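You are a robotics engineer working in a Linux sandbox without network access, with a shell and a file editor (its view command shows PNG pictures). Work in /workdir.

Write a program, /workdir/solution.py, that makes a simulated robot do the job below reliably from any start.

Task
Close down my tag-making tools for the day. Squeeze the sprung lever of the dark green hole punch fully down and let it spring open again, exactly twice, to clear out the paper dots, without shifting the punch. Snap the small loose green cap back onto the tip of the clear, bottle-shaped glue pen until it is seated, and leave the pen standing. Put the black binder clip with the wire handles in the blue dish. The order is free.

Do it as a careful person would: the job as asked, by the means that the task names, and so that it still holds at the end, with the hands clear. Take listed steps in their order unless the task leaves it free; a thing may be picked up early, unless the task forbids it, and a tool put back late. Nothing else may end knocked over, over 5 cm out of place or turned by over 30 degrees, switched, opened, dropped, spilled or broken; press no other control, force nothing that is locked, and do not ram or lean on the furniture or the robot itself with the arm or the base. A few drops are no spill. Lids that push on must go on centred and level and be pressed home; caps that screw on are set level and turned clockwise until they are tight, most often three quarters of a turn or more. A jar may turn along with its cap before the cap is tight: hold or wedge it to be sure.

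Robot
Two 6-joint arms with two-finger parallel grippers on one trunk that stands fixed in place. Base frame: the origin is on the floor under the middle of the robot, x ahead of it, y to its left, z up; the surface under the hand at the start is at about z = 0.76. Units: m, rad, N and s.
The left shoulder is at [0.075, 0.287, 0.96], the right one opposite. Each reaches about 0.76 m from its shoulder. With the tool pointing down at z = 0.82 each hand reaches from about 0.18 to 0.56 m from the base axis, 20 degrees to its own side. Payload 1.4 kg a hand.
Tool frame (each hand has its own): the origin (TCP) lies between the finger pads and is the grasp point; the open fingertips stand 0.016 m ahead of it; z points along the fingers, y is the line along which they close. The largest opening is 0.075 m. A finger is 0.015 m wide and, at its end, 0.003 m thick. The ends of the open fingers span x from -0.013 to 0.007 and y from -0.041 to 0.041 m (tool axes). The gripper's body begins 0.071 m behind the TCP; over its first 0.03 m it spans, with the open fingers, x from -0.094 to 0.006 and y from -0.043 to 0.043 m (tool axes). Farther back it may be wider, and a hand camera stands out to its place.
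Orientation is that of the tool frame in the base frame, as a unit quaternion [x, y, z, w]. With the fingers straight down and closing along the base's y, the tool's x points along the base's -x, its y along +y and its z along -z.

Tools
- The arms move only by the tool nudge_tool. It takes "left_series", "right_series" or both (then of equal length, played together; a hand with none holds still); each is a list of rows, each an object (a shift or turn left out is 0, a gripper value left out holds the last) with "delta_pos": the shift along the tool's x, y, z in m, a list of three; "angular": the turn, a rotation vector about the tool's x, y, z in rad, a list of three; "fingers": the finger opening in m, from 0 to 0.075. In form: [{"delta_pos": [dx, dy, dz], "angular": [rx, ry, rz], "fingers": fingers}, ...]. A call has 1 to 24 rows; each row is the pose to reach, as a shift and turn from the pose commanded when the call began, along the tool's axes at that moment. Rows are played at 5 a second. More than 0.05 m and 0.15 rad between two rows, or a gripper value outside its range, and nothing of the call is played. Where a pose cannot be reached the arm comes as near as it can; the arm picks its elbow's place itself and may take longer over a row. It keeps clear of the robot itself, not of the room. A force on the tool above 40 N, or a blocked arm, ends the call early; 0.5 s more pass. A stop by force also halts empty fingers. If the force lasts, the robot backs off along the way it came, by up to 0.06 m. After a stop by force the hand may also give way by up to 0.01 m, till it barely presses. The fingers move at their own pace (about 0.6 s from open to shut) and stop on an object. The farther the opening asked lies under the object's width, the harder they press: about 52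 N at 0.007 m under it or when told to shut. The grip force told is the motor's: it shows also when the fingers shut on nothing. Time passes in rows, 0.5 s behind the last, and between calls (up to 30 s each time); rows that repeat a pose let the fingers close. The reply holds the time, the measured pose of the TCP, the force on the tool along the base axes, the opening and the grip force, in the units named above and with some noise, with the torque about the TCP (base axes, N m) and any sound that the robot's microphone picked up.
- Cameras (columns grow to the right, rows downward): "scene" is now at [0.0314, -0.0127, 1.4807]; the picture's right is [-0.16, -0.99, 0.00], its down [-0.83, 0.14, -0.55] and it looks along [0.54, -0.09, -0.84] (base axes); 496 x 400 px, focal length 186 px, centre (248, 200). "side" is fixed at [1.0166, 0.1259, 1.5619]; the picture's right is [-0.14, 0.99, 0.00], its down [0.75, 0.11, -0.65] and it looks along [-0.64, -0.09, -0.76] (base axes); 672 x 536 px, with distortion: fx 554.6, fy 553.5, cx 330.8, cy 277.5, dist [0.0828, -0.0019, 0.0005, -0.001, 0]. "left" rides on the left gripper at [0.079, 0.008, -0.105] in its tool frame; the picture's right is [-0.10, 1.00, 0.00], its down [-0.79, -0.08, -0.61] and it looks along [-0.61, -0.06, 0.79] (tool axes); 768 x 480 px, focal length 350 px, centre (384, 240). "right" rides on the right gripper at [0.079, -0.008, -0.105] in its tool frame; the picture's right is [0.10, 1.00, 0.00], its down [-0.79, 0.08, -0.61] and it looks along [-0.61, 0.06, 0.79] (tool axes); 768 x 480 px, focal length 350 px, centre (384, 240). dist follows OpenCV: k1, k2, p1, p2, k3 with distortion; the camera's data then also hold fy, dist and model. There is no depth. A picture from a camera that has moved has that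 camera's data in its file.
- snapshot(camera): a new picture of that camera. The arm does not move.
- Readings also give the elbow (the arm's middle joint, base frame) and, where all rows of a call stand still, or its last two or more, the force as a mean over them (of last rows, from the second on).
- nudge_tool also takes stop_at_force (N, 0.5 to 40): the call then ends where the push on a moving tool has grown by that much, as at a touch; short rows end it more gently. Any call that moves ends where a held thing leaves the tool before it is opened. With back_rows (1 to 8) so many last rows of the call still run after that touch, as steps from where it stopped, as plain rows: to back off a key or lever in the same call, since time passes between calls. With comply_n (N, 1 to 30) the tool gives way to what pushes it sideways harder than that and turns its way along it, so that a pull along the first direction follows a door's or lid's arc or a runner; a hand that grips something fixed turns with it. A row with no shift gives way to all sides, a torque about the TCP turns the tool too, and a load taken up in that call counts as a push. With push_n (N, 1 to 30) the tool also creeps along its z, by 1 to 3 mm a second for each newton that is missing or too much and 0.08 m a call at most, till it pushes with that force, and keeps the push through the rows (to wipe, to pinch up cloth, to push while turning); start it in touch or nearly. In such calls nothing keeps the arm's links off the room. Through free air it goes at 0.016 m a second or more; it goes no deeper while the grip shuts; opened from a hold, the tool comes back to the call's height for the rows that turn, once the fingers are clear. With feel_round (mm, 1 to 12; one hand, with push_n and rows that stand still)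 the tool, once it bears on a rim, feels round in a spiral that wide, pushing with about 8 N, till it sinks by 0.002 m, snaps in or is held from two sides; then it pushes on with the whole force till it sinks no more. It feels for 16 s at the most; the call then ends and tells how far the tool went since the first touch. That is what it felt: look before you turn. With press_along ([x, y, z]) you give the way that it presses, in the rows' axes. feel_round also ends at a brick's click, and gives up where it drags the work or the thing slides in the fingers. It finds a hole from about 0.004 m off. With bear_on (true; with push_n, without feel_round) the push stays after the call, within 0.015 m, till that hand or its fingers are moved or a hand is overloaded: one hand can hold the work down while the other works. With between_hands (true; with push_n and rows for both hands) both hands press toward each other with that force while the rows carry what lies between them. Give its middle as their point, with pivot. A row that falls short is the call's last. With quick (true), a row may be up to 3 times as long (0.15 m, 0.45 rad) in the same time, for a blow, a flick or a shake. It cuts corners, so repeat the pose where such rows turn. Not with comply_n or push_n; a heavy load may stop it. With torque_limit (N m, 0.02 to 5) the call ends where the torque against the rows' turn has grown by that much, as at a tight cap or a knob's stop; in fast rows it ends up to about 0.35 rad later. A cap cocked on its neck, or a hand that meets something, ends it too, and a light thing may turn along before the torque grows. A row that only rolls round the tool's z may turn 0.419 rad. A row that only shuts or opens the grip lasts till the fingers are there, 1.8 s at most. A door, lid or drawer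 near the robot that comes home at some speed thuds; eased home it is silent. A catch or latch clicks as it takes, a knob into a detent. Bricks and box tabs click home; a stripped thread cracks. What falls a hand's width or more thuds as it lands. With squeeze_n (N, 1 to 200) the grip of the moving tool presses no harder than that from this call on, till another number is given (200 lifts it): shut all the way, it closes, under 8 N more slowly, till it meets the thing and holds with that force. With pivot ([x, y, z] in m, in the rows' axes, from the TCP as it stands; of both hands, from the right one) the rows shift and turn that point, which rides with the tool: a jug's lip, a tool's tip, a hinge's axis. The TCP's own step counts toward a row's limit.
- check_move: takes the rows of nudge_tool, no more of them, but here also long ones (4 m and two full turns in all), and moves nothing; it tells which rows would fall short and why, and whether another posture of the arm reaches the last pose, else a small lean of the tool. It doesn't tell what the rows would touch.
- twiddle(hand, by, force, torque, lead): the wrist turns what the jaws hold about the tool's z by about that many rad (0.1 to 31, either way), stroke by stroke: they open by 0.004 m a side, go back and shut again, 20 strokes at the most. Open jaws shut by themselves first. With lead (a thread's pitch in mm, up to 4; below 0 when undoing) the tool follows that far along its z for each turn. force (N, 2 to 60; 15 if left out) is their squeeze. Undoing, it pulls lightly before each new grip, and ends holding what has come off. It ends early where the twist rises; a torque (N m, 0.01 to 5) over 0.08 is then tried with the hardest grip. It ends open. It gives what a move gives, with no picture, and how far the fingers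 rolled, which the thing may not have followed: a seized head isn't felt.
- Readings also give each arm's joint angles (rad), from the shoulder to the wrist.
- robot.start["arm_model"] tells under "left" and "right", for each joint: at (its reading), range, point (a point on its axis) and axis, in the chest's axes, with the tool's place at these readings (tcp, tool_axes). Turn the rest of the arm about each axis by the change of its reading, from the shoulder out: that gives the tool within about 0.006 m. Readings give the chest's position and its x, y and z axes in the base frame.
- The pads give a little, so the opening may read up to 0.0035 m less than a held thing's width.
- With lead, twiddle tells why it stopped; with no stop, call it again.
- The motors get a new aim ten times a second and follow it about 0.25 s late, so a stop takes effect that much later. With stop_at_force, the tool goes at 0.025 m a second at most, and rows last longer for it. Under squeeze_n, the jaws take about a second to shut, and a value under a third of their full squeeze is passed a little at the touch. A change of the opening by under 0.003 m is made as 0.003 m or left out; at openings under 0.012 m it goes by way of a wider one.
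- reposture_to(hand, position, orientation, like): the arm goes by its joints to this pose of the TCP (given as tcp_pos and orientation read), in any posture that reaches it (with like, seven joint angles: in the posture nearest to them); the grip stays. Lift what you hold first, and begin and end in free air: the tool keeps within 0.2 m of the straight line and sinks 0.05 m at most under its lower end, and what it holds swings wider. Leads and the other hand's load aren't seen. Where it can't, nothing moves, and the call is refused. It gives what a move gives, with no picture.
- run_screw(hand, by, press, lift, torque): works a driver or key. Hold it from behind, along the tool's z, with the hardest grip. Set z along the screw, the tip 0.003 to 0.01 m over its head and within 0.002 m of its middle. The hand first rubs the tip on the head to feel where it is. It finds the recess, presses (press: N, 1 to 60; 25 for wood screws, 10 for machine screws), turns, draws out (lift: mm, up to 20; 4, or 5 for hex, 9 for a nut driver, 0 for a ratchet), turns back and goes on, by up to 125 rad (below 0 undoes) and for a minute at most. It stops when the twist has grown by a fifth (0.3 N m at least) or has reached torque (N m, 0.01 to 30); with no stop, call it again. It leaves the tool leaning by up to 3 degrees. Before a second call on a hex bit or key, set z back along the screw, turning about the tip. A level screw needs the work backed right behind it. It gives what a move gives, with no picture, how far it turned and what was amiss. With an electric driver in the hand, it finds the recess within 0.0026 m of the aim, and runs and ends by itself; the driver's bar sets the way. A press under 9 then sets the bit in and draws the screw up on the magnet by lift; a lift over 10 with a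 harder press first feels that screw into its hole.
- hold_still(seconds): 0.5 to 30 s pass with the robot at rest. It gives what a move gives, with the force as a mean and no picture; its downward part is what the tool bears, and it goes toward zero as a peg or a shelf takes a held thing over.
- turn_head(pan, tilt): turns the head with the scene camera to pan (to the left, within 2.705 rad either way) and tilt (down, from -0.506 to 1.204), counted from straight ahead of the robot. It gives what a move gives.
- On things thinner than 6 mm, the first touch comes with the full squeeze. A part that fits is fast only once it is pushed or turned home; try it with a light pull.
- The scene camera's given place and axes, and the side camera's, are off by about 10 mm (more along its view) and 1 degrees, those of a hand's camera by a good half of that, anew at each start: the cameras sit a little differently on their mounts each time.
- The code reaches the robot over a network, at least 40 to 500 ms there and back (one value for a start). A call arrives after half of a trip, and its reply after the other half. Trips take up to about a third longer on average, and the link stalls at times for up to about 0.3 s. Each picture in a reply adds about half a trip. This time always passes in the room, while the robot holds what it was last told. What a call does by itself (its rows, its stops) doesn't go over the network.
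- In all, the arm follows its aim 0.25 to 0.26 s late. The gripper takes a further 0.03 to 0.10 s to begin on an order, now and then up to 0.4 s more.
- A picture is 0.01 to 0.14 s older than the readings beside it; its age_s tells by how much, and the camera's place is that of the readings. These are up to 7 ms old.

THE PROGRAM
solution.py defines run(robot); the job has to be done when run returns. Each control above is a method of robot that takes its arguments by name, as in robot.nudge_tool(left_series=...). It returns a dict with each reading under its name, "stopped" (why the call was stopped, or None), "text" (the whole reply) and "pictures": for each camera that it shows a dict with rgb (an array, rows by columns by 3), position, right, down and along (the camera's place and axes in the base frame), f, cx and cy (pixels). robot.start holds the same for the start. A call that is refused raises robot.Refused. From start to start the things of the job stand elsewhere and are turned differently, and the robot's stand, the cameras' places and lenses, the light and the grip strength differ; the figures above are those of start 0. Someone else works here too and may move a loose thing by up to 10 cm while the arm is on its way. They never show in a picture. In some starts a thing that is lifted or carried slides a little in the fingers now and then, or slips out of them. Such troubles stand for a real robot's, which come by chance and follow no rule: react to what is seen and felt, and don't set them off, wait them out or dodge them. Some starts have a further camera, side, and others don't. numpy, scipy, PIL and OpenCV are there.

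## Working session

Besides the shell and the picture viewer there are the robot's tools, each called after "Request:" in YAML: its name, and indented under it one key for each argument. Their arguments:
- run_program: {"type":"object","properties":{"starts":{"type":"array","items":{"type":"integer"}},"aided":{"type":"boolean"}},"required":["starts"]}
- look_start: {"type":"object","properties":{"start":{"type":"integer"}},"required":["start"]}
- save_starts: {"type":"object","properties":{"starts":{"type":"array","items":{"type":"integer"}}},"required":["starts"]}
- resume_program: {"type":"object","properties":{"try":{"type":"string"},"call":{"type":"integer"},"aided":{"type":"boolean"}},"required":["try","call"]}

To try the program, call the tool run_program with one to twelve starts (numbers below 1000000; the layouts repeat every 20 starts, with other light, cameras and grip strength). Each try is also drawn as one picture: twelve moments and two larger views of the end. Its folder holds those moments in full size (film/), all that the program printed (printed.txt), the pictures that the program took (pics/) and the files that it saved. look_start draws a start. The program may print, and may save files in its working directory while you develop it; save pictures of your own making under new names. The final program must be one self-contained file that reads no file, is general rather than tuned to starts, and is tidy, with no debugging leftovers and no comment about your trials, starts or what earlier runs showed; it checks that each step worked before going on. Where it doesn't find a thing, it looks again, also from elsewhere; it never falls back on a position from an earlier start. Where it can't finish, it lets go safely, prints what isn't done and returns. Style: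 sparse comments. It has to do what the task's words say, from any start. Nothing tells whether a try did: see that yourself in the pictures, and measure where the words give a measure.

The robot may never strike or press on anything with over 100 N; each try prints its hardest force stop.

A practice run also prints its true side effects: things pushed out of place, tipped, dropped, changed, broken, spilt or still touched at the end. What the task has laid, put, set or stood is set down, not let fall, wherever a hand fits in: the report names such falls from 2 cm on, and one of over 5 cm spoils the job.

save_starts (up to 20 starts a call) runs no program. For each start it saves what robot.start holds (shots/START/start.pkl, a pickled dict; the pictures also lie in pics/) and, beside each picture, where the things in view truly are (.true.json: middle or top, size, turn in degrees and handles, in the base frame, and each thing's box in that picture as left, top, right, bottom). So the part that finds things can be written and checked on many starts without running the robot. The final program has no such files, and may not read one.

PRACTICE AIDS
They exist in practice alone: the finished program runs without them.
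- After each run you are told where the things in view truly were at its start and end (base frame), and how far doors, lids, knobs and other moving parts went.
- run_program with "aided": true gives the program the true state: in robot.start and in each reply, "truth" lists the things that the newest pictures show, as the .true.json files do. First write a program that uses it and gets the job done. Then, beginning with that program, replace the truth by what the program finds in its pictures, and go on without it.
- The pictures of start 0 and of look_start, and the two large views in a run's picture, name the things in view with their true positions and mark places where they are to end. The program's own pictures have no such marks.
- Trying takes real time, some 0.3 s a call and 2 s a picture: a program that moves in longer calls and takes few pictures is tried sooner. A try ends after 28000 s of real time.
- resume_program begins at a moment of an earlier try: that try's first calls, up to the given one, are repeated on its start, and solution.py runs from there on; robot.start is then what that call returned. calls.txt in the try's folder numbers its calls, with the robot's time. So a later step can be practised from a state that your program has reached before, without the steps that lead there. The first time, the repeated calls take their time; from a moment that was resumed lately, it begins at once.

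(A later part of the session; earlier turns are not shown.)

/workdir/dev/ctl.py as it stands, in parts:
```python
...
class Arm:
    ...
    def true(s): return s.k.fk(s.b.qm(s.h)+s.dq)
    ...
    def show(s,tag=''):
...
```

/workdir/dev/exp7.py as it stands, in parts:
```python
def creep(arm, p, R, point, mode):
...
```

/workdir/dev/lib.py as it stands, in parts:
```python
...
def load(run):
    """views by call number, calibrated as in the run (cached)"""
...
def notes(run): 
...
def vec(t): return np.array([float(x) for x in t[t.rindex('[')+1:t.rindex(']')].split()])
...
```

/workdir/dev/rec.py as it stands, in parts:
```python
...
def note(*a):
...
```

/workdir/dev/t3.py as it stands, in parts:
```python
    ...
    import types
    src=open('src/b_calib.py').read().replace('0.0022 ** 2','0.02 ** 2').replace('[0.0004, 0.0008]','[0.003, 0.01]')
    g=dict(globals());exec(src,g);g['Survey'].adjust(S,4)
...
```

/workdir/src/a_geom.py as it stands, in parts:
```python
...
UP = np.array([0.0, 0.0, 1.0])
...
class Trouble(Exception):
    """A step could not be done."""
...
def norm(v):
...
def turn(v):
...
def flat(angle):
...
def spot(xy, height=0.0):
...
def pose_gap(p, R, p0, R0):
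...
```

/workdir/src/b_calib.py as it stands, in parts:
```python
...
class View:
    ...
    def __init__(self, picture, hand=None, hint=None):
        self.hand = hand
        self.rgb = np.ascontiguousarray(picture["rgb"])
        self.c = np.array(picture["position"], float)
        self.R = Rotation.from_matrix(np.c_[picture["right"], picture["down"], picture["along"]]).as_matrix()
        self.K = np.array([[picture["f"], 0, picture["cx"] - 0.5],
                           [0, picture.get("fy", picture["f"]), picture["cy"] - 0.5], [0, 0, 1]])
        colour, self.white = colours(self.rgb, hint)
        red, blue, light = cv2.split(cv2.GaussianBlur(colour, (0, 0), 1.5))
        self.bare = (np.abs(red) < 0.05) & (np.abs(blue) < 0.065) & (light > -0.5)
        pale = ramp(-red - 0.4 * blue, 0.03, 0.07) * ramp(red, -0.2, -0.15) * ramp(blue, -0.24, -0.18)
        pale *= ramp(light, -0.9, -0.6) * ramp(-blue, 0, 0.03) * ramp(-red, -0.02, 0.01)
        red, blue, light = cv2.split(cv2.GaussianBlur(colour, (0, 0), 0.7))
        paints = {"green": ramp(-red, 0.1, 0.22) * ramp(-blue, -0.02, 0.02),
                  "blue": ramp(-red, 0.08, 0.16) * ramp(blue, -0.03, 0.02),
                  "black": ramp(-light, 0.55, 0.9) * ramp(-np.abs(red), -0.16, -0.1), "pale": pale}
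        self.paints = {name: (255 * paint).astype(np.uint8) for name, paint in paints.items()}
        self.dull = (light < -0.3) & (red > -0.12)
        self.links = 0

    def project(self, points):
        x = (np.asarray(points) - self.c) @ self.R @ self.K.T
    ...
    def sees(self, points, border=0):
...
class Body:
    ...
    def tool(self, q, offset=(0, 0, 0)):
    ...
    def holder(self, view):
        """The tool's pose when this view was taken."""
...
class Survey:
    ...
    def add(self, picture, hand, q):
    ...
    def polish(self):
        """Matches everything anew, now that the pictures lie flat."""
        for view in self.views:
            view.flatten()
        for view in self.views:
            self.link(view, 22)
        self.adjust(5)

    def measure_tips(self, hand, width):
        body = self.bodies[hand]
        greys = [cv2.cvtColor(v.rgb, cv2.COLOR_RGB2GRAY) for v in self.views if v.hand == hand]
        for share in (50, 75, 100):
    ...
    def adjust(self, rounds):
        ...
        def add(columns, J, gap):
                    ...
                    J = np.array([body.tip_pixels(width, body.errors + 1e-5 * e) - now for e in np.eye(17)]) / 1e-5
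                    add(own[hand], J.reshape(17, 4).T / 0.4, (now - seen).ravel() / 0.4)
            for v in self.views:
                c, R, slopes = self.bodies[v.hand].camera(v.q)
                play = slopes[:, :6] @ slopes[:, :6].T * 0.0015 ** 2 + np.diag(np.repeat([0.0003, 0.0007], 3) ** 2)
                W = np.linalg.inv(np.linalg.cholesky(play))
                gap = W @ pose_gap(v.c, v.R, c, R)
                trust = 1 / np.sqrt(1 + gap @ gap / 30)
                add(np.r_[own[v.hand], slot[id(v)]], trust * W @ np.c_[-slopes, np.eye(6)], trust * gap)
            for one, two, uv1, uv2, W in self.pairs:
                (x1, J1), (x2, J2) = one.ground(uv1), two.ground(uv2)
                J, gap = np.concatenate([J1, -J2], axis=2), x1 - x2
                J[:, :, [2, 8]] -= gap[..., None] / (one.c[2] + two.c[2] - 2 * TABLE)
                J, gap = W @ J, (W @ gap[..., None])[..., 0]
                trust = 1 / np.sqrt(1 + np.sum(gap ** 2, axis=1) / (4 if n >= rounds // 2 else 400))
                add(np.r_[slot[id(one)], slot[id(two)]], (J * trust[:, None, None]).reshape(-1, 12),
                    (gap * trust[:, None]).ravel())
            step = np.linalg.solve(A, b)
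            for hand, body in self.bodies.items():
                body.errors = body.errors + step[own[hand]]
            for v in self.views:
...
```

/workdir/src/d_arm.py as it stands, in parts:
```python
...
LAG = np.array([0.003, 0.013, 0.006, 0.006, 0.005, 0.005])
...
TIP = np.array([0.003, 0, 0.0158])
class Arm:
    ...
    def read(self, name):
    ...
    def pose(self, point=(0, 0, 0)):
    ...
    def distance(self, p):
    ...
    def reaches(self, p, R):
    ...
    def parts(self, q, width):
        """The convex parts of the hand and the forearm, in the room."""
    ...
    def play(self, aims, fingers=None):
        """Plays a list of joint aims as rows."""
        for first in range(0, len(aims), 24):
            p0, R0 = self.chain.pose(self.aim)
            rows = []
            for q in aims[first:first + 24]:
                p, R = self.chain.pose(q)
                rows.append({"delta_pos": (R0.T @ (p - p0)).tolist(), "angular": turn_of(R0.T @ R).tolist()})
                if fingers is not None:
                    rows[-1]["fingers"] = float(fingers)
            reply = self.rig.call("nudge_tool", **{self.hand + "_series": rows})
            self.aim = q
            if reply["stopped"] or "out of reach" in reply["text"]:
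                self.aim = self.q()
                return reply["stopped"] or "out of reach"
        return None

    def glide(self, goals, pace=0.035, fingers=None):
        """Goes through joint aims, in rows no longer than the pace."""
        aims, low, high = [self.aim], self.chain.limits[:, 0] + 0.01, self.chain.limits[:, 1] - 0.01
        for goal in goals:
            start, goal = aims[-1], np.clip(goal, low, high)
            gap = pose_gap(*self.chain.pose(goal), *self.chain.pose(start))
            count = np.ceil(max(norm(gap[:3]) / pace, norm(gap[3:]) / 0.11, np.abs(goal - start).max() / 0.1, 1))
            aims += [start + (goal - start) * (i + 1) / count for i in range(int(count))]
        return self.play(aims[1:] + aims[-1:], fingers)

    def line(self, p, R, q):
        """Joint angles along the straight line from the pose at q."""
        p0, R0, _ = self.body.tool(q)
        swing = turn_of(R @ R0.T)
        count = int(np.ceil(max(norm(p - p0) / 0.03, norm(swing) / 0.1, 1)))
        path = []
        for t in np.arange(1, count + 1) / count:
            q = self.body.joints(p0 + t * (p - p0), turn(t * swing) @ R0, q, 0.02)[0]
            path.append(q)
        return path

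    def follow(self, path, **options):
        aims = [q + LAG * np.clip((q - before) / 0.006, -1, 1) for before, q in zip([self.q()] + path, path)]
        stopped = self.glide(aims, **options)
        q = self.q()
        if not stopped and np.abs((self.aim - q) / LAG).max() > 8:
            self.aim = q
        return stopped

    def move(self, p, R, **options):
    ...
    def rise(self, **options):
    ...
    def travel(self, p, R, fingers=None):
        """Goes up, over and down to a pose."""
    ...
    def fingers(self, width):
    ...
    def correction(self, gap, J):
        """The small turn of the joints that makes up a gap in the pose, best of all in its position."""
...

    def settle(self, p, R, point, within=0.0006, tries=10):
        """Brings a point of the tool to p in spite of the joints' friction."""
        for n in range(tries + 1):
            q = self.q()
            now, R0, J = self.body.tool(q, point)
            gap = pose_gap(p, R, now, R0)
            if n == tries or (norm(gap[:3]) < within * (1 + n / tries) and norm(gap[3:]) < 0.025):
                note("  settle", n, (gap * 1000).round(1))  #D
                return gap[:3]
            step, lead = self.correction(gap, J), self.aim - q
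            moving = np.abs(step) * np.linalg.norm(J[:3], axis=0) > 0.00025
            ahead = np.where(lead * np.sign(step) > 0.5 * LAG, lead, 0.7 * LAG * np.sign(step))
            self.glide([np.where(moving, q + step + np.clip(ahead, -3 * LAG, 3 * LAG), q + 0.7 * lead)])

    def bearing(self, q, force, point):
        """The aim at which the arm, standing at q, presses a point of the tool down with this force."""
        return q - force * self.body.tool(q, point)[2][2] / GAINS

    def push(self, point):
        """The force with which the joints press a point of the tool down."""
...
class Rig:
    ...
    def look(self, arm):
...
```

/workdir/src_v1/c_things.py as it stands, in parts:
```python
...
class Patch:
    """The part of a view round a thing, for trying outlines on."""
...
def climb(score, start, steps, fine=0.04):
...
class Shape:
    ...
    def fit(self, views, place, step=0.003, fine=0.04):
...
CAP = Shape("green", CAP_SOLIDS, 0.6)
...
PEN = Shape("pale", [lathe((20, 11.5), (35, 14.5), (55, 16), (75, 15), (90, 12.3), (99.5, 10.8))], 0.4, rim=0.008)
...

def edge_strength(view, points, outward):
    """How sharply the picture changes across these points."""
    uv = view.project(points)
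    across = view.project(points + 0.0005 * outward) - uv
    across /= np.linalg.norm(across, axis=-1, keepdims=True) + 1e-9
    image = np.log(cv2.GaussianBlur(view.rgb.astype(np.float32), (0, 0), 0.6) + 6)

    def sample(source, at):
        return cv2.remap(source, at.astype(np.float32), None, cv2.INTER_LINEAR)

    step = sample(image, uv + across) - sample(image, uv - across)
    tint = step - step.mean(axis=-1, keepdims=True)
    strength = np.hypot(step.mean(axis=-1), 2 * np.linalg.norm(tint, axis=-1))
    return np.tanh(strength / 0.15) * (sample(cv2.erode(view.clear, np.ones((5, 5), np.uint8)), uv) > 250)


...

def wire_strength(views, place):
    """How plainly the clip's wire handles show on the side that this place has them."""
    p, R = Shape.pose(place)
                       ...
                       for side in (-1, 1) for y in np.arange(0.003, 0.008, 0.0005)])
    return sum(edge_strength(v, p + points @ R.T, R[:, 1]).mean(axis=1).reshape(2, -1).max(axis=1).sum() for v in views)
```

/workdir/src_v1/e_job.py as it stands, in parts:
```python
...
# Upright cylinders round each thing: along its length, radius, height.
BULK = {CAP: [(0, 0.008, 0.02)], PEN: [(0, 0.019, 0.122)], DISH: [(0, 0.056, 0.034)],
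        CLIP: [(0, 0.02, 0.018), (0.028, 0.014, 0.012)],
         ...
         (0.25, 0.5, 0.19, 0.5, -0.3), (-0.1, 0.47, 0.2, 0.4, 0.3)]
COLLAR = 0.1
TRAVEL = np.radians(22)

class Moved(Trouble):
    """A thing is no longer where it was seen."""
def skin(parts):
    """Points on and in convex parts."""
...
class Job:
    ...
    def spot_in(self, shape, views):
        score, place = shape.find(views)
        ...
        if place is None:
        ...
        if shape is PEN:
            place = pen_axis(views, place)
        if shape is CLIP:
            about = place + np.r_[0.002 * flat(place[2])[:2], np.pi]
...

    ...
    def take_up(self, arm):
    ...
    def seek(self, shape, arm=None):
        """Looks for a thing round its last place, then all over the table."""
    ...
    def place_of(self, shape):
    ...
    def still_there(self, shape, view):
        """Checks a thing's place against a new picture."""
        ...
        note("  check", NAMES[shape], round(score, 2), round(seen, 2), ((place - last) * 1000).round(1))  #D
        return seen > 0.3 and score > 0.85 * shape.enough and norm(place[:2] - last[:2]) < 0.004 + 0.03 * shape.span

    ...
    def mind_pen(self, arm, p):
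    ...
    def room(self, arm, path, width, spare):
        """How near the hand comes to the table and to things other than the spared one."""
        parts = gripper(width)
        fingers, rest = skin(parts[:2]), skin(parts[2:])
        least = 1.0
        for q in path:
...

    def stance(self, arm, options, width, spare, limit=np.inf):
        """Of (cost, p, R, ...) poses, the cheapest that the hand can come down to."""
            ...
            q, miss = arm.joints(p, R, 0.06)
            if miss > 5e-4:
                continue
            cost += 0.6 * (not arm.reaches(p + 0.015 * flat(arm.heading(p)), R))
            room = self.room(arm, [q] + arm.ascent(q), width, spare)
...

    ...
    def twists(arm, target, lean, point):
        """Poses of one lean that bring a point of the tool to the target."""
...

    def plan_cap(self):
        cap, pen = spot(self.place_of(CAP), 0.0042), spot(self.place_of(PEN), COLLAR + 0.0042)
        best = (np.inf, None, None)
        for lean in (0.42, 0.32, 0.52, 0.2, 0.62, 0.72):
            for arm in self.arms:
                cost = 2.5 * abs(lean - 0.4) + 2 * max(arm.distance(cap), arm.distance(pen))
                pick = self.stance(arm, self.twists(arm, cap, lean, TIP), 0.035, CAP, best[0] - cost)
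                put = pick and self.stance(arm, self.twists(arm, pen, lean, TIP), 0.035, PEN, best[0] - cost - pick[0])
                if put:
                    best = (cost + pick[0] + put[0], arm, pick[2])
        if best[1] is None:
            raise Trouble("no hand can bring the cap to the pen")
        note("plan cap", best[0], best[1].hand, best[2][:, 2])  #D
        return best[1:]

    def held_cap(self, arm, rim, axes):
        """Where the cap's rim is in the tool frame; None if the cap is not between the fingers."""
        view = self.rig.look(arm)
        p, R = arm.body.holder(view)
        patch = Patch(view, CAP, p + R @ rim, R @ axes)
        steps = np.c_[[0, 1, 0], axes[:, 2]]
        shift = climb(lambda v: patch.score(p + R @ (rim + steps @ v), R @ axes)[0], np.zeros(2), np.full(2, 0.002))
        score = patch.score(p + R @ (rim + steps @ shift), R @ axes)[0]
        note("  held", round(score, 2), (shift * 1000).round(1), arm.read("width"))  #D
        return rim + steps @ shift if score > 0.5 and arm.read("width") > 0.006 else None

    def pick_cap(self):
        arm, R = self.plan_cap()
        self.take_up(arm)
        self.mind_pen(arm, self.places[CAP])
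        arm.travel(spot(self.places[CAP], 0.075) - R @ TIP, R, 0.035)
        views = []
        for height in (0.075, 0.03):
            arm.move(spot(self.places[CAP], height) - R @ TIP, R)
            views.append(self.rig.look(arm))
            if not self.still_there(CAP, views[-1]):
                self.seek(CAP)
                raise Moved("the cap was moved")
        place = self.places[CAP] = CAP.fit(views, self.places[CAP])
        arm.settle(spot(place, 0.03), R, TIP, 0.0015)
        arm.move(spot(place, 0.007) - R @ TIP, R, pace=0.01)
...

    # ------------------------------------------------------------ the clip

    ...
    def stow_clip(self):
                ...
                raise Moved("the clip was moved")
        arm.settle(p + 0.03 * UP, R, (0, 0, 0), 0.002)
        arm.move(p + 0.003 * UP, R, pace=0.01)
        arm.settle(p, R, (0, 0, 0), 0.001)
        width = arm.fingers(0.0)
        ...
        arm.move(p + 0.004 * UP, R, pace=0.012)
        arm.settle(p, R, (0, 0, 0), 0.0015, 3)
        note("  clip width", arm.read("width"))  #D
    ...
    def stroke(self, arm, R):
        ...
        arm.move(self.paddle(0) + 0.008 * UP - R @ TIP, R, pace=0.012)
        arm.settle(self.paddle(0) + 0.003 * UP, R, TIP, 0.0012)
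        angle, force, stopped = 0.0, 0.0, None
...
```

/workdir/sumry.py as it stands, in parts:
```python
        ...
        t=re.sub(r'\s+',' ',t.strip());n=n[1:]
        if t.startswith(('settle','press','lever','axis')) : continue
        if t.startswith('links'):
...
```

```bash
cd /workdir && python3 - <<'E'
p='src/c_things.py';s=open(p).read()
i=s.index('def edge_strength');j=s.index('def wire_strength')
s=s[:i]+'''def edge_strength(view, points, along):
    """How plainly edges that run this way show at these points, from -1 to 1."""
    uv = view.project(points)
    way = view.project(points + 0.0005 * along) - uv
    way /= np.linalg.norm(way, axis=-1, keepdims=True) + 1e-9
    image = np.log(cv2.GaussianBlur(view.rgb.astype(np.float32), (0, 0), 0.8) + 6)

    def sample(source, at):
        return cv2.remap(source, at.astype(np.float32), None, cv2.INTER_LINEAR)

    def change(d):
        step = sample(image, uv + d) - sample(image, uv - d)
        mean = step.mean(axis=-1)
        return mean ** 2 + np.sum((step - mean[..., None]) ** 2, axis=-1)

    across, on = change(way[..., ::-1] * [1, -1]), change(way)
    return (across - on) / (across + on + 0.05 ** 2) * (sample(cv2.erode(view.clear, np.ones((5, 5), np.uint8)), uv) > 250)


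def pen_axis(views, place):
    """The pen's place by the edges of its foot, collar and nozzle, and how plainly they show."""
    sides = [(z, r, a, 1) for a in (-1.53, 1.53) for z, r in np.r_[np.linspace((1, 11), (16, 11.3), 8),
             np.linspace((94, 10.8), (99, 10.8), 6), np.linspace((101, 3.2), (112, 1.1), 10)]]
    arcs = [(z, r, a, 0) for z, r in ((0, 11), (93.9, 10.8)) for a in np.linspace(-1.2, 1.2, 12)]
    arcs += [(99.9, 10.8, np.pi + side * a, 0) for side in (-1, 1) for a in np.linspace(0.45, 1.3, 6)]
    z, r, a, upright = np.array(sides + arcs).T[..., None]
    offsets = np.stack(np.meshgrid(*[np.arange(-20, 21) * 0.00025] * 2, [0.0]), axis=-1).reshape(-1, 1, 3)
    total, count = np.zeros(len(offsets)), 1
    for view in views:
        angle = a + np.arctan2(view.c[1] - place[1], view.c[0] - place[0])
        outward = np.hstack([np.cos(angle), np.sin(angle), 0 * angle])
        points = spot(place) + (r * outward + z * UP) / 1000
        total += edge_strength(view, points + offsets, np.where(upright, UP, np.cross(UP, outward))).sum(axis=1)
        count += view.sees(points, 3).sum()
    total = ndimage.gaussian_filter(total.reshape(41, 41), 1.5, mode="nearest")
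    return place + offsets[np.argmax(total), 0], total.max() / count


'''+s[j:].replace("R[:, 1]).mean","R[:, 0]).mean")
open(p,'w').write(s)
E
cd dev; export OMP_NUM_THREADS=1 OPENBLAS_NUM_THREADS=1; cat > t14.py <<'E'
from lib import *
for r in ['009_start0']+[f'010_start{i}' for i in(1,3,4,5,6,7,8)]:
    V=load(r);N=notes(r);n=[i for i,t in N if t.startswith('axis')][0]
    S=[V[i] for i in V.calls[:16]]
    pen0=vec([t for i,t in N if t.startswith('find glue')][0]);pen,sc=pen_axis(S,pen0);v=V[n]
    d=spot(pen)-v.c;h=np.arctan2(d[1],d[0]);F=turn(UP*h)
    o,t=pen_axis([v],pen)
    wrong=[pen_axis([v],pen+F@[a,b,0])[1] for a in(-0.05,-0.025,-0.012,0,0.012,0.025,0.05) for b in(-0.03,-0.01,0,0.01,0.03) if a or b]
    clip=vec([t for i,t in N if t.startswith('find binder')][0])
    print(r,round(sc,2),(pen-pen0)*1000,'near',F.T@(o-pen)*1000,round(t,2),'wrong',np.sort(wrong)[-3:],'wire',round(wire_strength(S,clip),1),round(wire_strength(S,clip+np.r_[0.002*flat(clip[2])[:2],np.pi]),1))
E
python3 t14.py
```

```text
009_start0 0.52 [0.75 1.25 0.  ] near [-0.835 -0.34   0.   ] 0.6 wrong [0.172 0.175 0.292] wire 12.0 -2.6
010_start1 0.4 [-0.25  4.    0.  ] near [-1.121 -0.746  0.   ] 0.46 wrong [0.182 0.207 0.214] wire -2.2 9.9
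010_start3 0.46 [-1.25  2.    0.  ] near [-1.768 -0.018  0.   ] 0.55 wrong [0.236 0.243 0.376] wire 9.6 -2.8
010_start4 0.48 [0.25 2.5  0.  ] near [-0.728  0.307  0.   ] 0.55 wrong [0.18  0.183 0.36 ] wire 8.5 -0.5
010_start5 0.36 [-0.75  0.75  0.  ] near [-1.057  0.085  0.   ] 0.42 wrong [0.168 0.196 0.219] wire 10.8 -4.0
010_start6 0.4 [-0.75  1.    0.  ] near [-1.212 -0.304  0.   ] 0.53 wrong [0.147 0.161 0.238] wire -0.4 9.9
010_start7 0.44 [0. 1. 0.] near [-1.752  0.423  0.   ] 0.52 wrong [0.232 0.264 0.275] wire -3.8 11.5
010_start8 0.36 [0.5  0.75 0.  ] near [-0.971  0.826  0.   ] 0.58 wrong [0.18  0.307 0.315] wire -1.6 12.2
```

```bash
cd /workdir && python3 - <<'E'
p='src/c_things.py';s=open(p).read()
s=s.replace("(93.9, 10.8)","(93.3, 10.8)").replace("(99.9, 10.8,","(99.3, 10.8,")
open(p,'w').write(s)

p='src/b_calib.py';s=open(p).read()
s=s.replace("""        self.links = 0

""","""        self.links, self.pinned = 0, False

""")
s=s.replace('''        """Matches everything anew, now that the pictures lie flat."""''','''        """Matches everything anew, now that the pictures lie flat, and pins them as the map."""''')
s=s.replace('''        self.adjust(5)

''','''        self.adjust(5)
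        for view in self.views:
            view.pinned = view.links > 1

''')
s=s.replace('''trust * gap)
            for one, two, uv1, uv2, W in self.pairs:
''','''trust * gap)
                if v.pinned:
                    add(slot[id(v)], 1e6 * np.eye(6), np.zeros(6))
            for one, two, uv1, uv2, W in self.pairs:
''')
open(p,'w').write(s)

p='src/d_arm.py';s=open(p).read()
i=s.index('    def glide');j=s.index('    def line')
s=s[:i]+'''    def glide(self, goals, pace=0.04, fingers=None):
        """Goes through joint aims, in rows no longer than the pace."""
        aims, low, high = [self.aim], self.chain.limits[:, 0] + 0.01, self.chain.limits[:, 1] - 0.01
        for goal in goals:
            start, goal = aims[-1], np.clip(goal, low, high)
            count = int(np.abs(goal - start).max() / 0.1) + 1
            while True:
                steps = np.linspace(start, goal, count + 1)
                poses = [self.chain.pose(q) for q in steps]
                gaps = [pose_gap(*a, *b) for a, b in zip(poses, poses[1:])]
                if all(norm(gap[:3]) < pace and norm(gap[3:]) < 0.12 for gap in gaps):
                    break
                count += 1
            aims += list(steps[1:])
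        return self.play(aims[1:] + aims[-1:], fingers)

'''+s[j:]
i=s.index('    def settle');j=s.index('    def bearing')
s=s[:i]+'''    def creep(self, p, R, point):
        """One small step of a point of the tool towards p, against the joints' friction."""
        q = self.q()
        now, R0, J = self.body.tool(q, point)
        step = self.correction(pose_gap(p, R, now, R0), J)
        lead = self.aim - q + 0.7 * step
        if abs(step[1]) > 0.002:
            lead[1] += np.sign(step[1]) * max(0.008 - np.sign(step[1]) * (self.aim - q)[1], 0)
        most = 0.02 + LAG + np.abs(step)
        self.glide([q + np.clip(lead, -most, most)])

    def settle(self, p, R, point=(0, 0, 0), aside=0.0008, up=0.001, tries=12):
        """Brings a point of the tool to p, and tells whether it got there."""
        for n in range(tries + 1):
            gap, ease = pose_gap(p, R, *self.pose(point)), 1 + 0.6 * n / tries
            if norm(gap[:2]) < aside * ease and abs(gap[2]) < up * ease and norm(gap[3:]) < 0.03:
                note("  settle", n, (gap * 1000).round(1))  #D
                return True
            if n < tries:
                self.creep(p, R, point)
        note("  UNSETTLED", (gap * 1000).round(1))  #D
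        return False

'''+s[j:]
s=s.replace("np.abs((self.aim - q) / LAG).max() > 8","np.abs(self.aim - q).max() > 0.05")
open(p,'w').write(s)

p='src/e_job.py';s=open(p).read()
s=s.replace("PEN: [(0, 0.019, 0.122)]","PEN: [(0, 0.022, 0.122)]")
s=s.replace("COLLAR = 0.1\n","COLLAR, NOZZLE, PINCH = 0.1, 0.1135, 0.0055\n")
s=s.replace("place = pen_axis(views, place)\n","place = pen_axis(views, place)[0]\n")
s=s.replace('''        fingers, rest = skin(parts[:2]), skin(parts[2:])
''','''        fingers = np.vstack([skin(parts[:2]), np.linspace(arm.body.lens, TIP, 12)])
        rest = skin(parts[2:])
''')
s=s.replace('''"""How near the hand comes to the table and to things other than the spared one."""''','''"""How near the hand, with its camera's line of sight, comes to the table and to other things."""''')
s=s.replace('''            if miss > 5e-4:
                continue
            cost +=''','''            if miss > 5e-4 or not arm.reaches(p + 0.02 * UP, R):
                continue
            cost +=''')
i=s.index('    def plan_cap');j=s.index('    # ------------------------------------------------------------ the clip')
s=s[:i]+'''    def plan_cap(self):
        cap, pen = spot(self.place_of(CAP), PINCH), spot(self.place_of(PEN), COLLAR + PINCH)
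        best = (np.inf, None, None)
        for lean in (0.42, 0.32, 0.52, 0.2, 0.62, 0.72, 0.8):
            for arm in self.arms:
                cost = 2.5 * abs(lean - 0.4) + 2 * max(arm.distance(cap), arm.distance(pen))
                pick = self.stance(arm, self.twists(arm, cap, lean, TIP), 0.035, CAP, best[0] - cost)
                put = pick and self.stance(arm, self.twists(arm, pen, lean, TIP), 0.035, PEN, best[0] - cost - pick[0])
                if put:
                    best = (cost + pick[0] + put[0], arm, pick[2])
        if best[1] is None:
            raise Trouble("no hand can bring the cap to the pen")
        note("plan cap", best[0], best[1].hand, best[2][:, 2])  #D
        return best[1:]

    def held_cap(self, arm, view, rim, axes):
        """Where the cap's rim is in the tool frame; None if the cap is not between the fingers."""
        p, R = arm.body.holder(view)
        patch = Patch(view, CAP, p + R @ rim, R @ axes)
        steps = np.c_[[0, 1, 0], axes[:, 2]]
        shift = climb(lambda v: patch.score(p + R @ (rim + steps @ v), R @ axes)[0], np.zeros(2), np.full(2, 0.002))
        score = patch.score(p + R @ (rim + steps @ shift), R @ axes)[0]
        note("  held", round(score, 2), (shift * 1000).round(1), arm.read("width"))  #D
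        note("  RIM", (p + R @ (rim + steps @ shift)).round(4), arm.pose(rim + steps @ shift)[0].round(4), R[:, 2], self.places.get(CAP), self.places.get(PEN))  #D
        return rim + steps @ shift if score > 0.5 and arm.read("width") > 0.006 else None

    def pick_cap(self):
        arm, R = self.plan_cap()
        self.take_up(arm)
        self.mind_pen(arm, self.places[CAP])
        arm.travel(spot(self.places[CAP], 0.075) - R @ TIP, R, 0.035)
        views = []
        for height in (0.075, 0.03, 0.009):
            arm.move(spot(self.places[CAP], height) - R @ TIP, R, pace=0.012)
            views.append(self.rig.look(arm))
            if not self.still_there(CAP, views[-1]):
                self.seek(CAP)
                raise Moved("the cap was moved")
            place = self.places[CAP] = CAP.fit(views, self.places[CAP])
        arm.settle(spot(place, PINCH), R, TIP)
        arm.fingers(0.0)
        p, R = arm.pose()
        rim = self.held_cap(arm, self.rig.look(arm), R.T @ (spot(place) - p) * [1, 0, 1], R.T)
        if rim is None:
            arm.fingers(0.035)
            self.seek(CAP)
            raise Moved("the fingers missed the cap")
        arm.move(p + 0.03 * UP, R, pace=0.015)
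        del self.places[CAP]
        return arm, rim, R.T

    def aim_cap(self, arm, rim, axes, R):
        """Lines the cap up over the nozzle by sight. Gives the rim and the pen's axis as the arm reckons it."""
        pen, axis = self.places[PEN], spot(self.places[PEN])
        for _ in range(3):
            arm.settle(axis + (NOZZLE + 0.006) * UP, R, rim, up=0.002)
            view = self.rig.look(arm)
            rim = self.held_cap(arm, view, rim, axes)
            if rim is None:
                raise Trouble("the cap was lost")
            seen, plain = pen_axis([view], pen)
            note("  axis", round(plain, 2), (seen - pen) * 1000)  #D
            if plain < 0.28 or norm(seen - pen) > 0.004:
                return rim, None
            p, held = arm.body.holder(view)
            side = R[:, 1]
            off = (spot(seen) - p - held @ rim) @ side
            axis += side * ((arm.pose(rim)[0] - axis) @ side + off)
            note("  off", round(off * 1000, 1))  #D
            if abs(off) < 0.001:
                break
        return rim, axis

    def lower_cap(self, arm, rim, R, axis):
        """Lowers the cap over the nozzle; False if its rim stays on the nozzle's tip."""
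        arm.settle(axis + (NOZZLE + 0.004) * UP, R, rim, 0.0007, 0.002)
        stuck = 0
        for _ in range(25):
            off = arm.pose(rim)[0] - axis
            note("  lower", (off * 1000).round(1), ((arm.aim - arm.q()) * 1000).round(1))  #D
            if off[2] < COLLAR + 0.004:
                return True
            stuck = stuck + 1 if (arm.aim - arm.q())[1] > 0.03 else 0
            if stuck > 2:
                break
            waiting = off[2] > NOZZLE + 0.002 and norm(off[:2]) > 0.0013
            arm.creep(axis + (off[2] - 0.003 * (not waiting)) * UP, R, rim)
        return off[2] < NOZZLE - 0.005

    def press_cap(self, arm, rim, axis, most):
        """Presses straight down till the cap snaps."""
        snaps = self.rig.snaps
        q0, lead, trim = arm.q(), 0.5 * (arm.aim - arm.q()), np.zeros(6)
        J = arm.body.tool(q0, rim)[2]
        q0 = q0 + arm.correction(np.r_[axis + COLLAR * UP - arm.pose(rim)[0], 0, 0, 0], J)

        def lean_on(force):
            arm.glide([arm.bearing(q0, force, rim) + lead + trim])
            off = arm.pose(rim)[0] - axis
            note("  press", round(force, 1), (off * 1000).round(1), arm.read("force"), round(arm.push(rim), 1), ((arm.q() - q0) * 1000).round(1))  #D
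            trim[:] += 0.6 * arm.correction(np.r_[-off[:2], 0, 0, 0, 0], J)
            return norm(off[:2]) < 0.007 and off[2] > COLLAR - 0.004 - 0.0003 * force

        force, sound = 0.0, True
        while sound and self.rig.snaps == snaps and force < most:
            force += 1.5
            sound = lean_on(force)
        snapped = self.rig.snaps > snaps
        if snapped:
            force += 2
            lean_on(force)
        for easing in np.linspace(force, 0, int(force / 3) + 2)[1:] if sound else [0]:
            lean_on(easing)
        return snapped

    def cap_pen(self):
        self.place_of(PEN)
        arm, rim, axes = self.pick_cap()
        for _ in range(3):
            pen = self.places[PEN]
            lean = np.arctan2(-axes[0, 2], -axes[2, 2])
            put = self.stance(arm, self.twists(arm, spot(pen, COLLAR), lean, rim), 0.035, PEN)
            if put is None:
                raise Trouble("the hand cannot bring the cap to the pen")
            R = put[2]
            arm.travel(spot(pen, 0.145) - R @ rim, R)
            arm.move(spot(pen, 0.122) - R @ rim, R, pace=0.012)
            rim, axis = self.aim_cap(arm, rim, axes, R)
            if axis is not None:
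                break
            self.seek(PEN, arm)
        for out in (0, -0.0025, 0.0025, -0.005, 0.005):
            shifted = axis + out * np.cross(R[:, 1], UP)
            if self.lower_cap(arm, rim, R, shifted):
                break
            note("BLOCKED", out)  #D
            arm.move(shifted + (NOZZLE + 0.008) * UP - R @ rim, R)
        self.held_cap(arm, self.rig.look(arm), rim, axes)  #D
        snapped = self.press_cap(arm, rim, shifted, 16)
        self.held_cap(arm, self.rig.look(arm), rim, axes)  #D
        arm.fingers(0.04)
        p, R = arm.pose()
        arm.move(p + 0.04 * UP, R, pace=0.012)
        self.rig.look(arm)
        arm.rise()
        if not snapped:
            raise Trouble("the cap did not snap on")

'''+s[j:]
s=s.replace("arm.settle(p + 0.03 * UP, R, (0, 0, 0), 0.002)","arm.settle(p + 0.03 * UP, R, aside=0.002, up=0.005)")
s=s.replace("arm.settle(p, R, (0, 0, 0), 0.001)","arm.settle(p, R, aside=0.0015, up=0.0015)")
s=s.replace("arm.settle(p, R, (0, 0, 0), 0.0015, 3)","arm.settle(p, R, aside=0.003, up=0.002, tries=3)")
s=s.replace("R, TIP, 0.0012)","R, TIP, 0.0012, 0.002)")
s=s.replace("score > 0.85 * shape.enough and norm(place[:2] - last[:2]) < 0.004 + 0.03 * shape.span","score > 0.85 * shape.enough and norm(place[:2] - last[:2]) < 0.005 + 0.03 * shape.span")
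open(p,'w').write(s)

p='dev/rec.py';s=open(p).read()
s=s.replace("""            return r
""","""            if n == 'snapshot' and r.get('truth'):
                note('  TRUE', {t['name'][:6]: t.get('middle') for t in r['truth'] if t['name'] in ('glue pen', 'cap of the glue pen', 'binder clip')})
            return r
""")
open(p,'w').write(s)
p='sumry.py';s=open(p).read()
s=s.replace("('settle','press','lever','axis')","('settle','press','lever','RIM','TRUE','lower')")
open(p,'w').write(s)
E
grep -n "cross(R\[:, 1\], UP)" src/e_job.py; python3 -c "
import numpy as np;print(np.cross([0,1,0],[0,0,1]))"; ./build.sh dev/rec.py; python3 -c "
import json,glob;print(json.load(open(glob.glob('shots/0/pics/*left.true.json')[0]))['things'][0])"
```

```text
307:            shifted = axis + out * np.cross(R[:, 1], UP)
[1 0 0]
{'name': 'punch lever', 'centre': [0.333, -0.191, 0.81], 'moves': 'turns', 'axis': [0.71, 0.71, 0.0], 'pivot': [0.296, -0.155, 0.794], 'now': -0.0, 'shut_open': [0.0, 22.0], 'box': [76, 143, 161, 245]}
```

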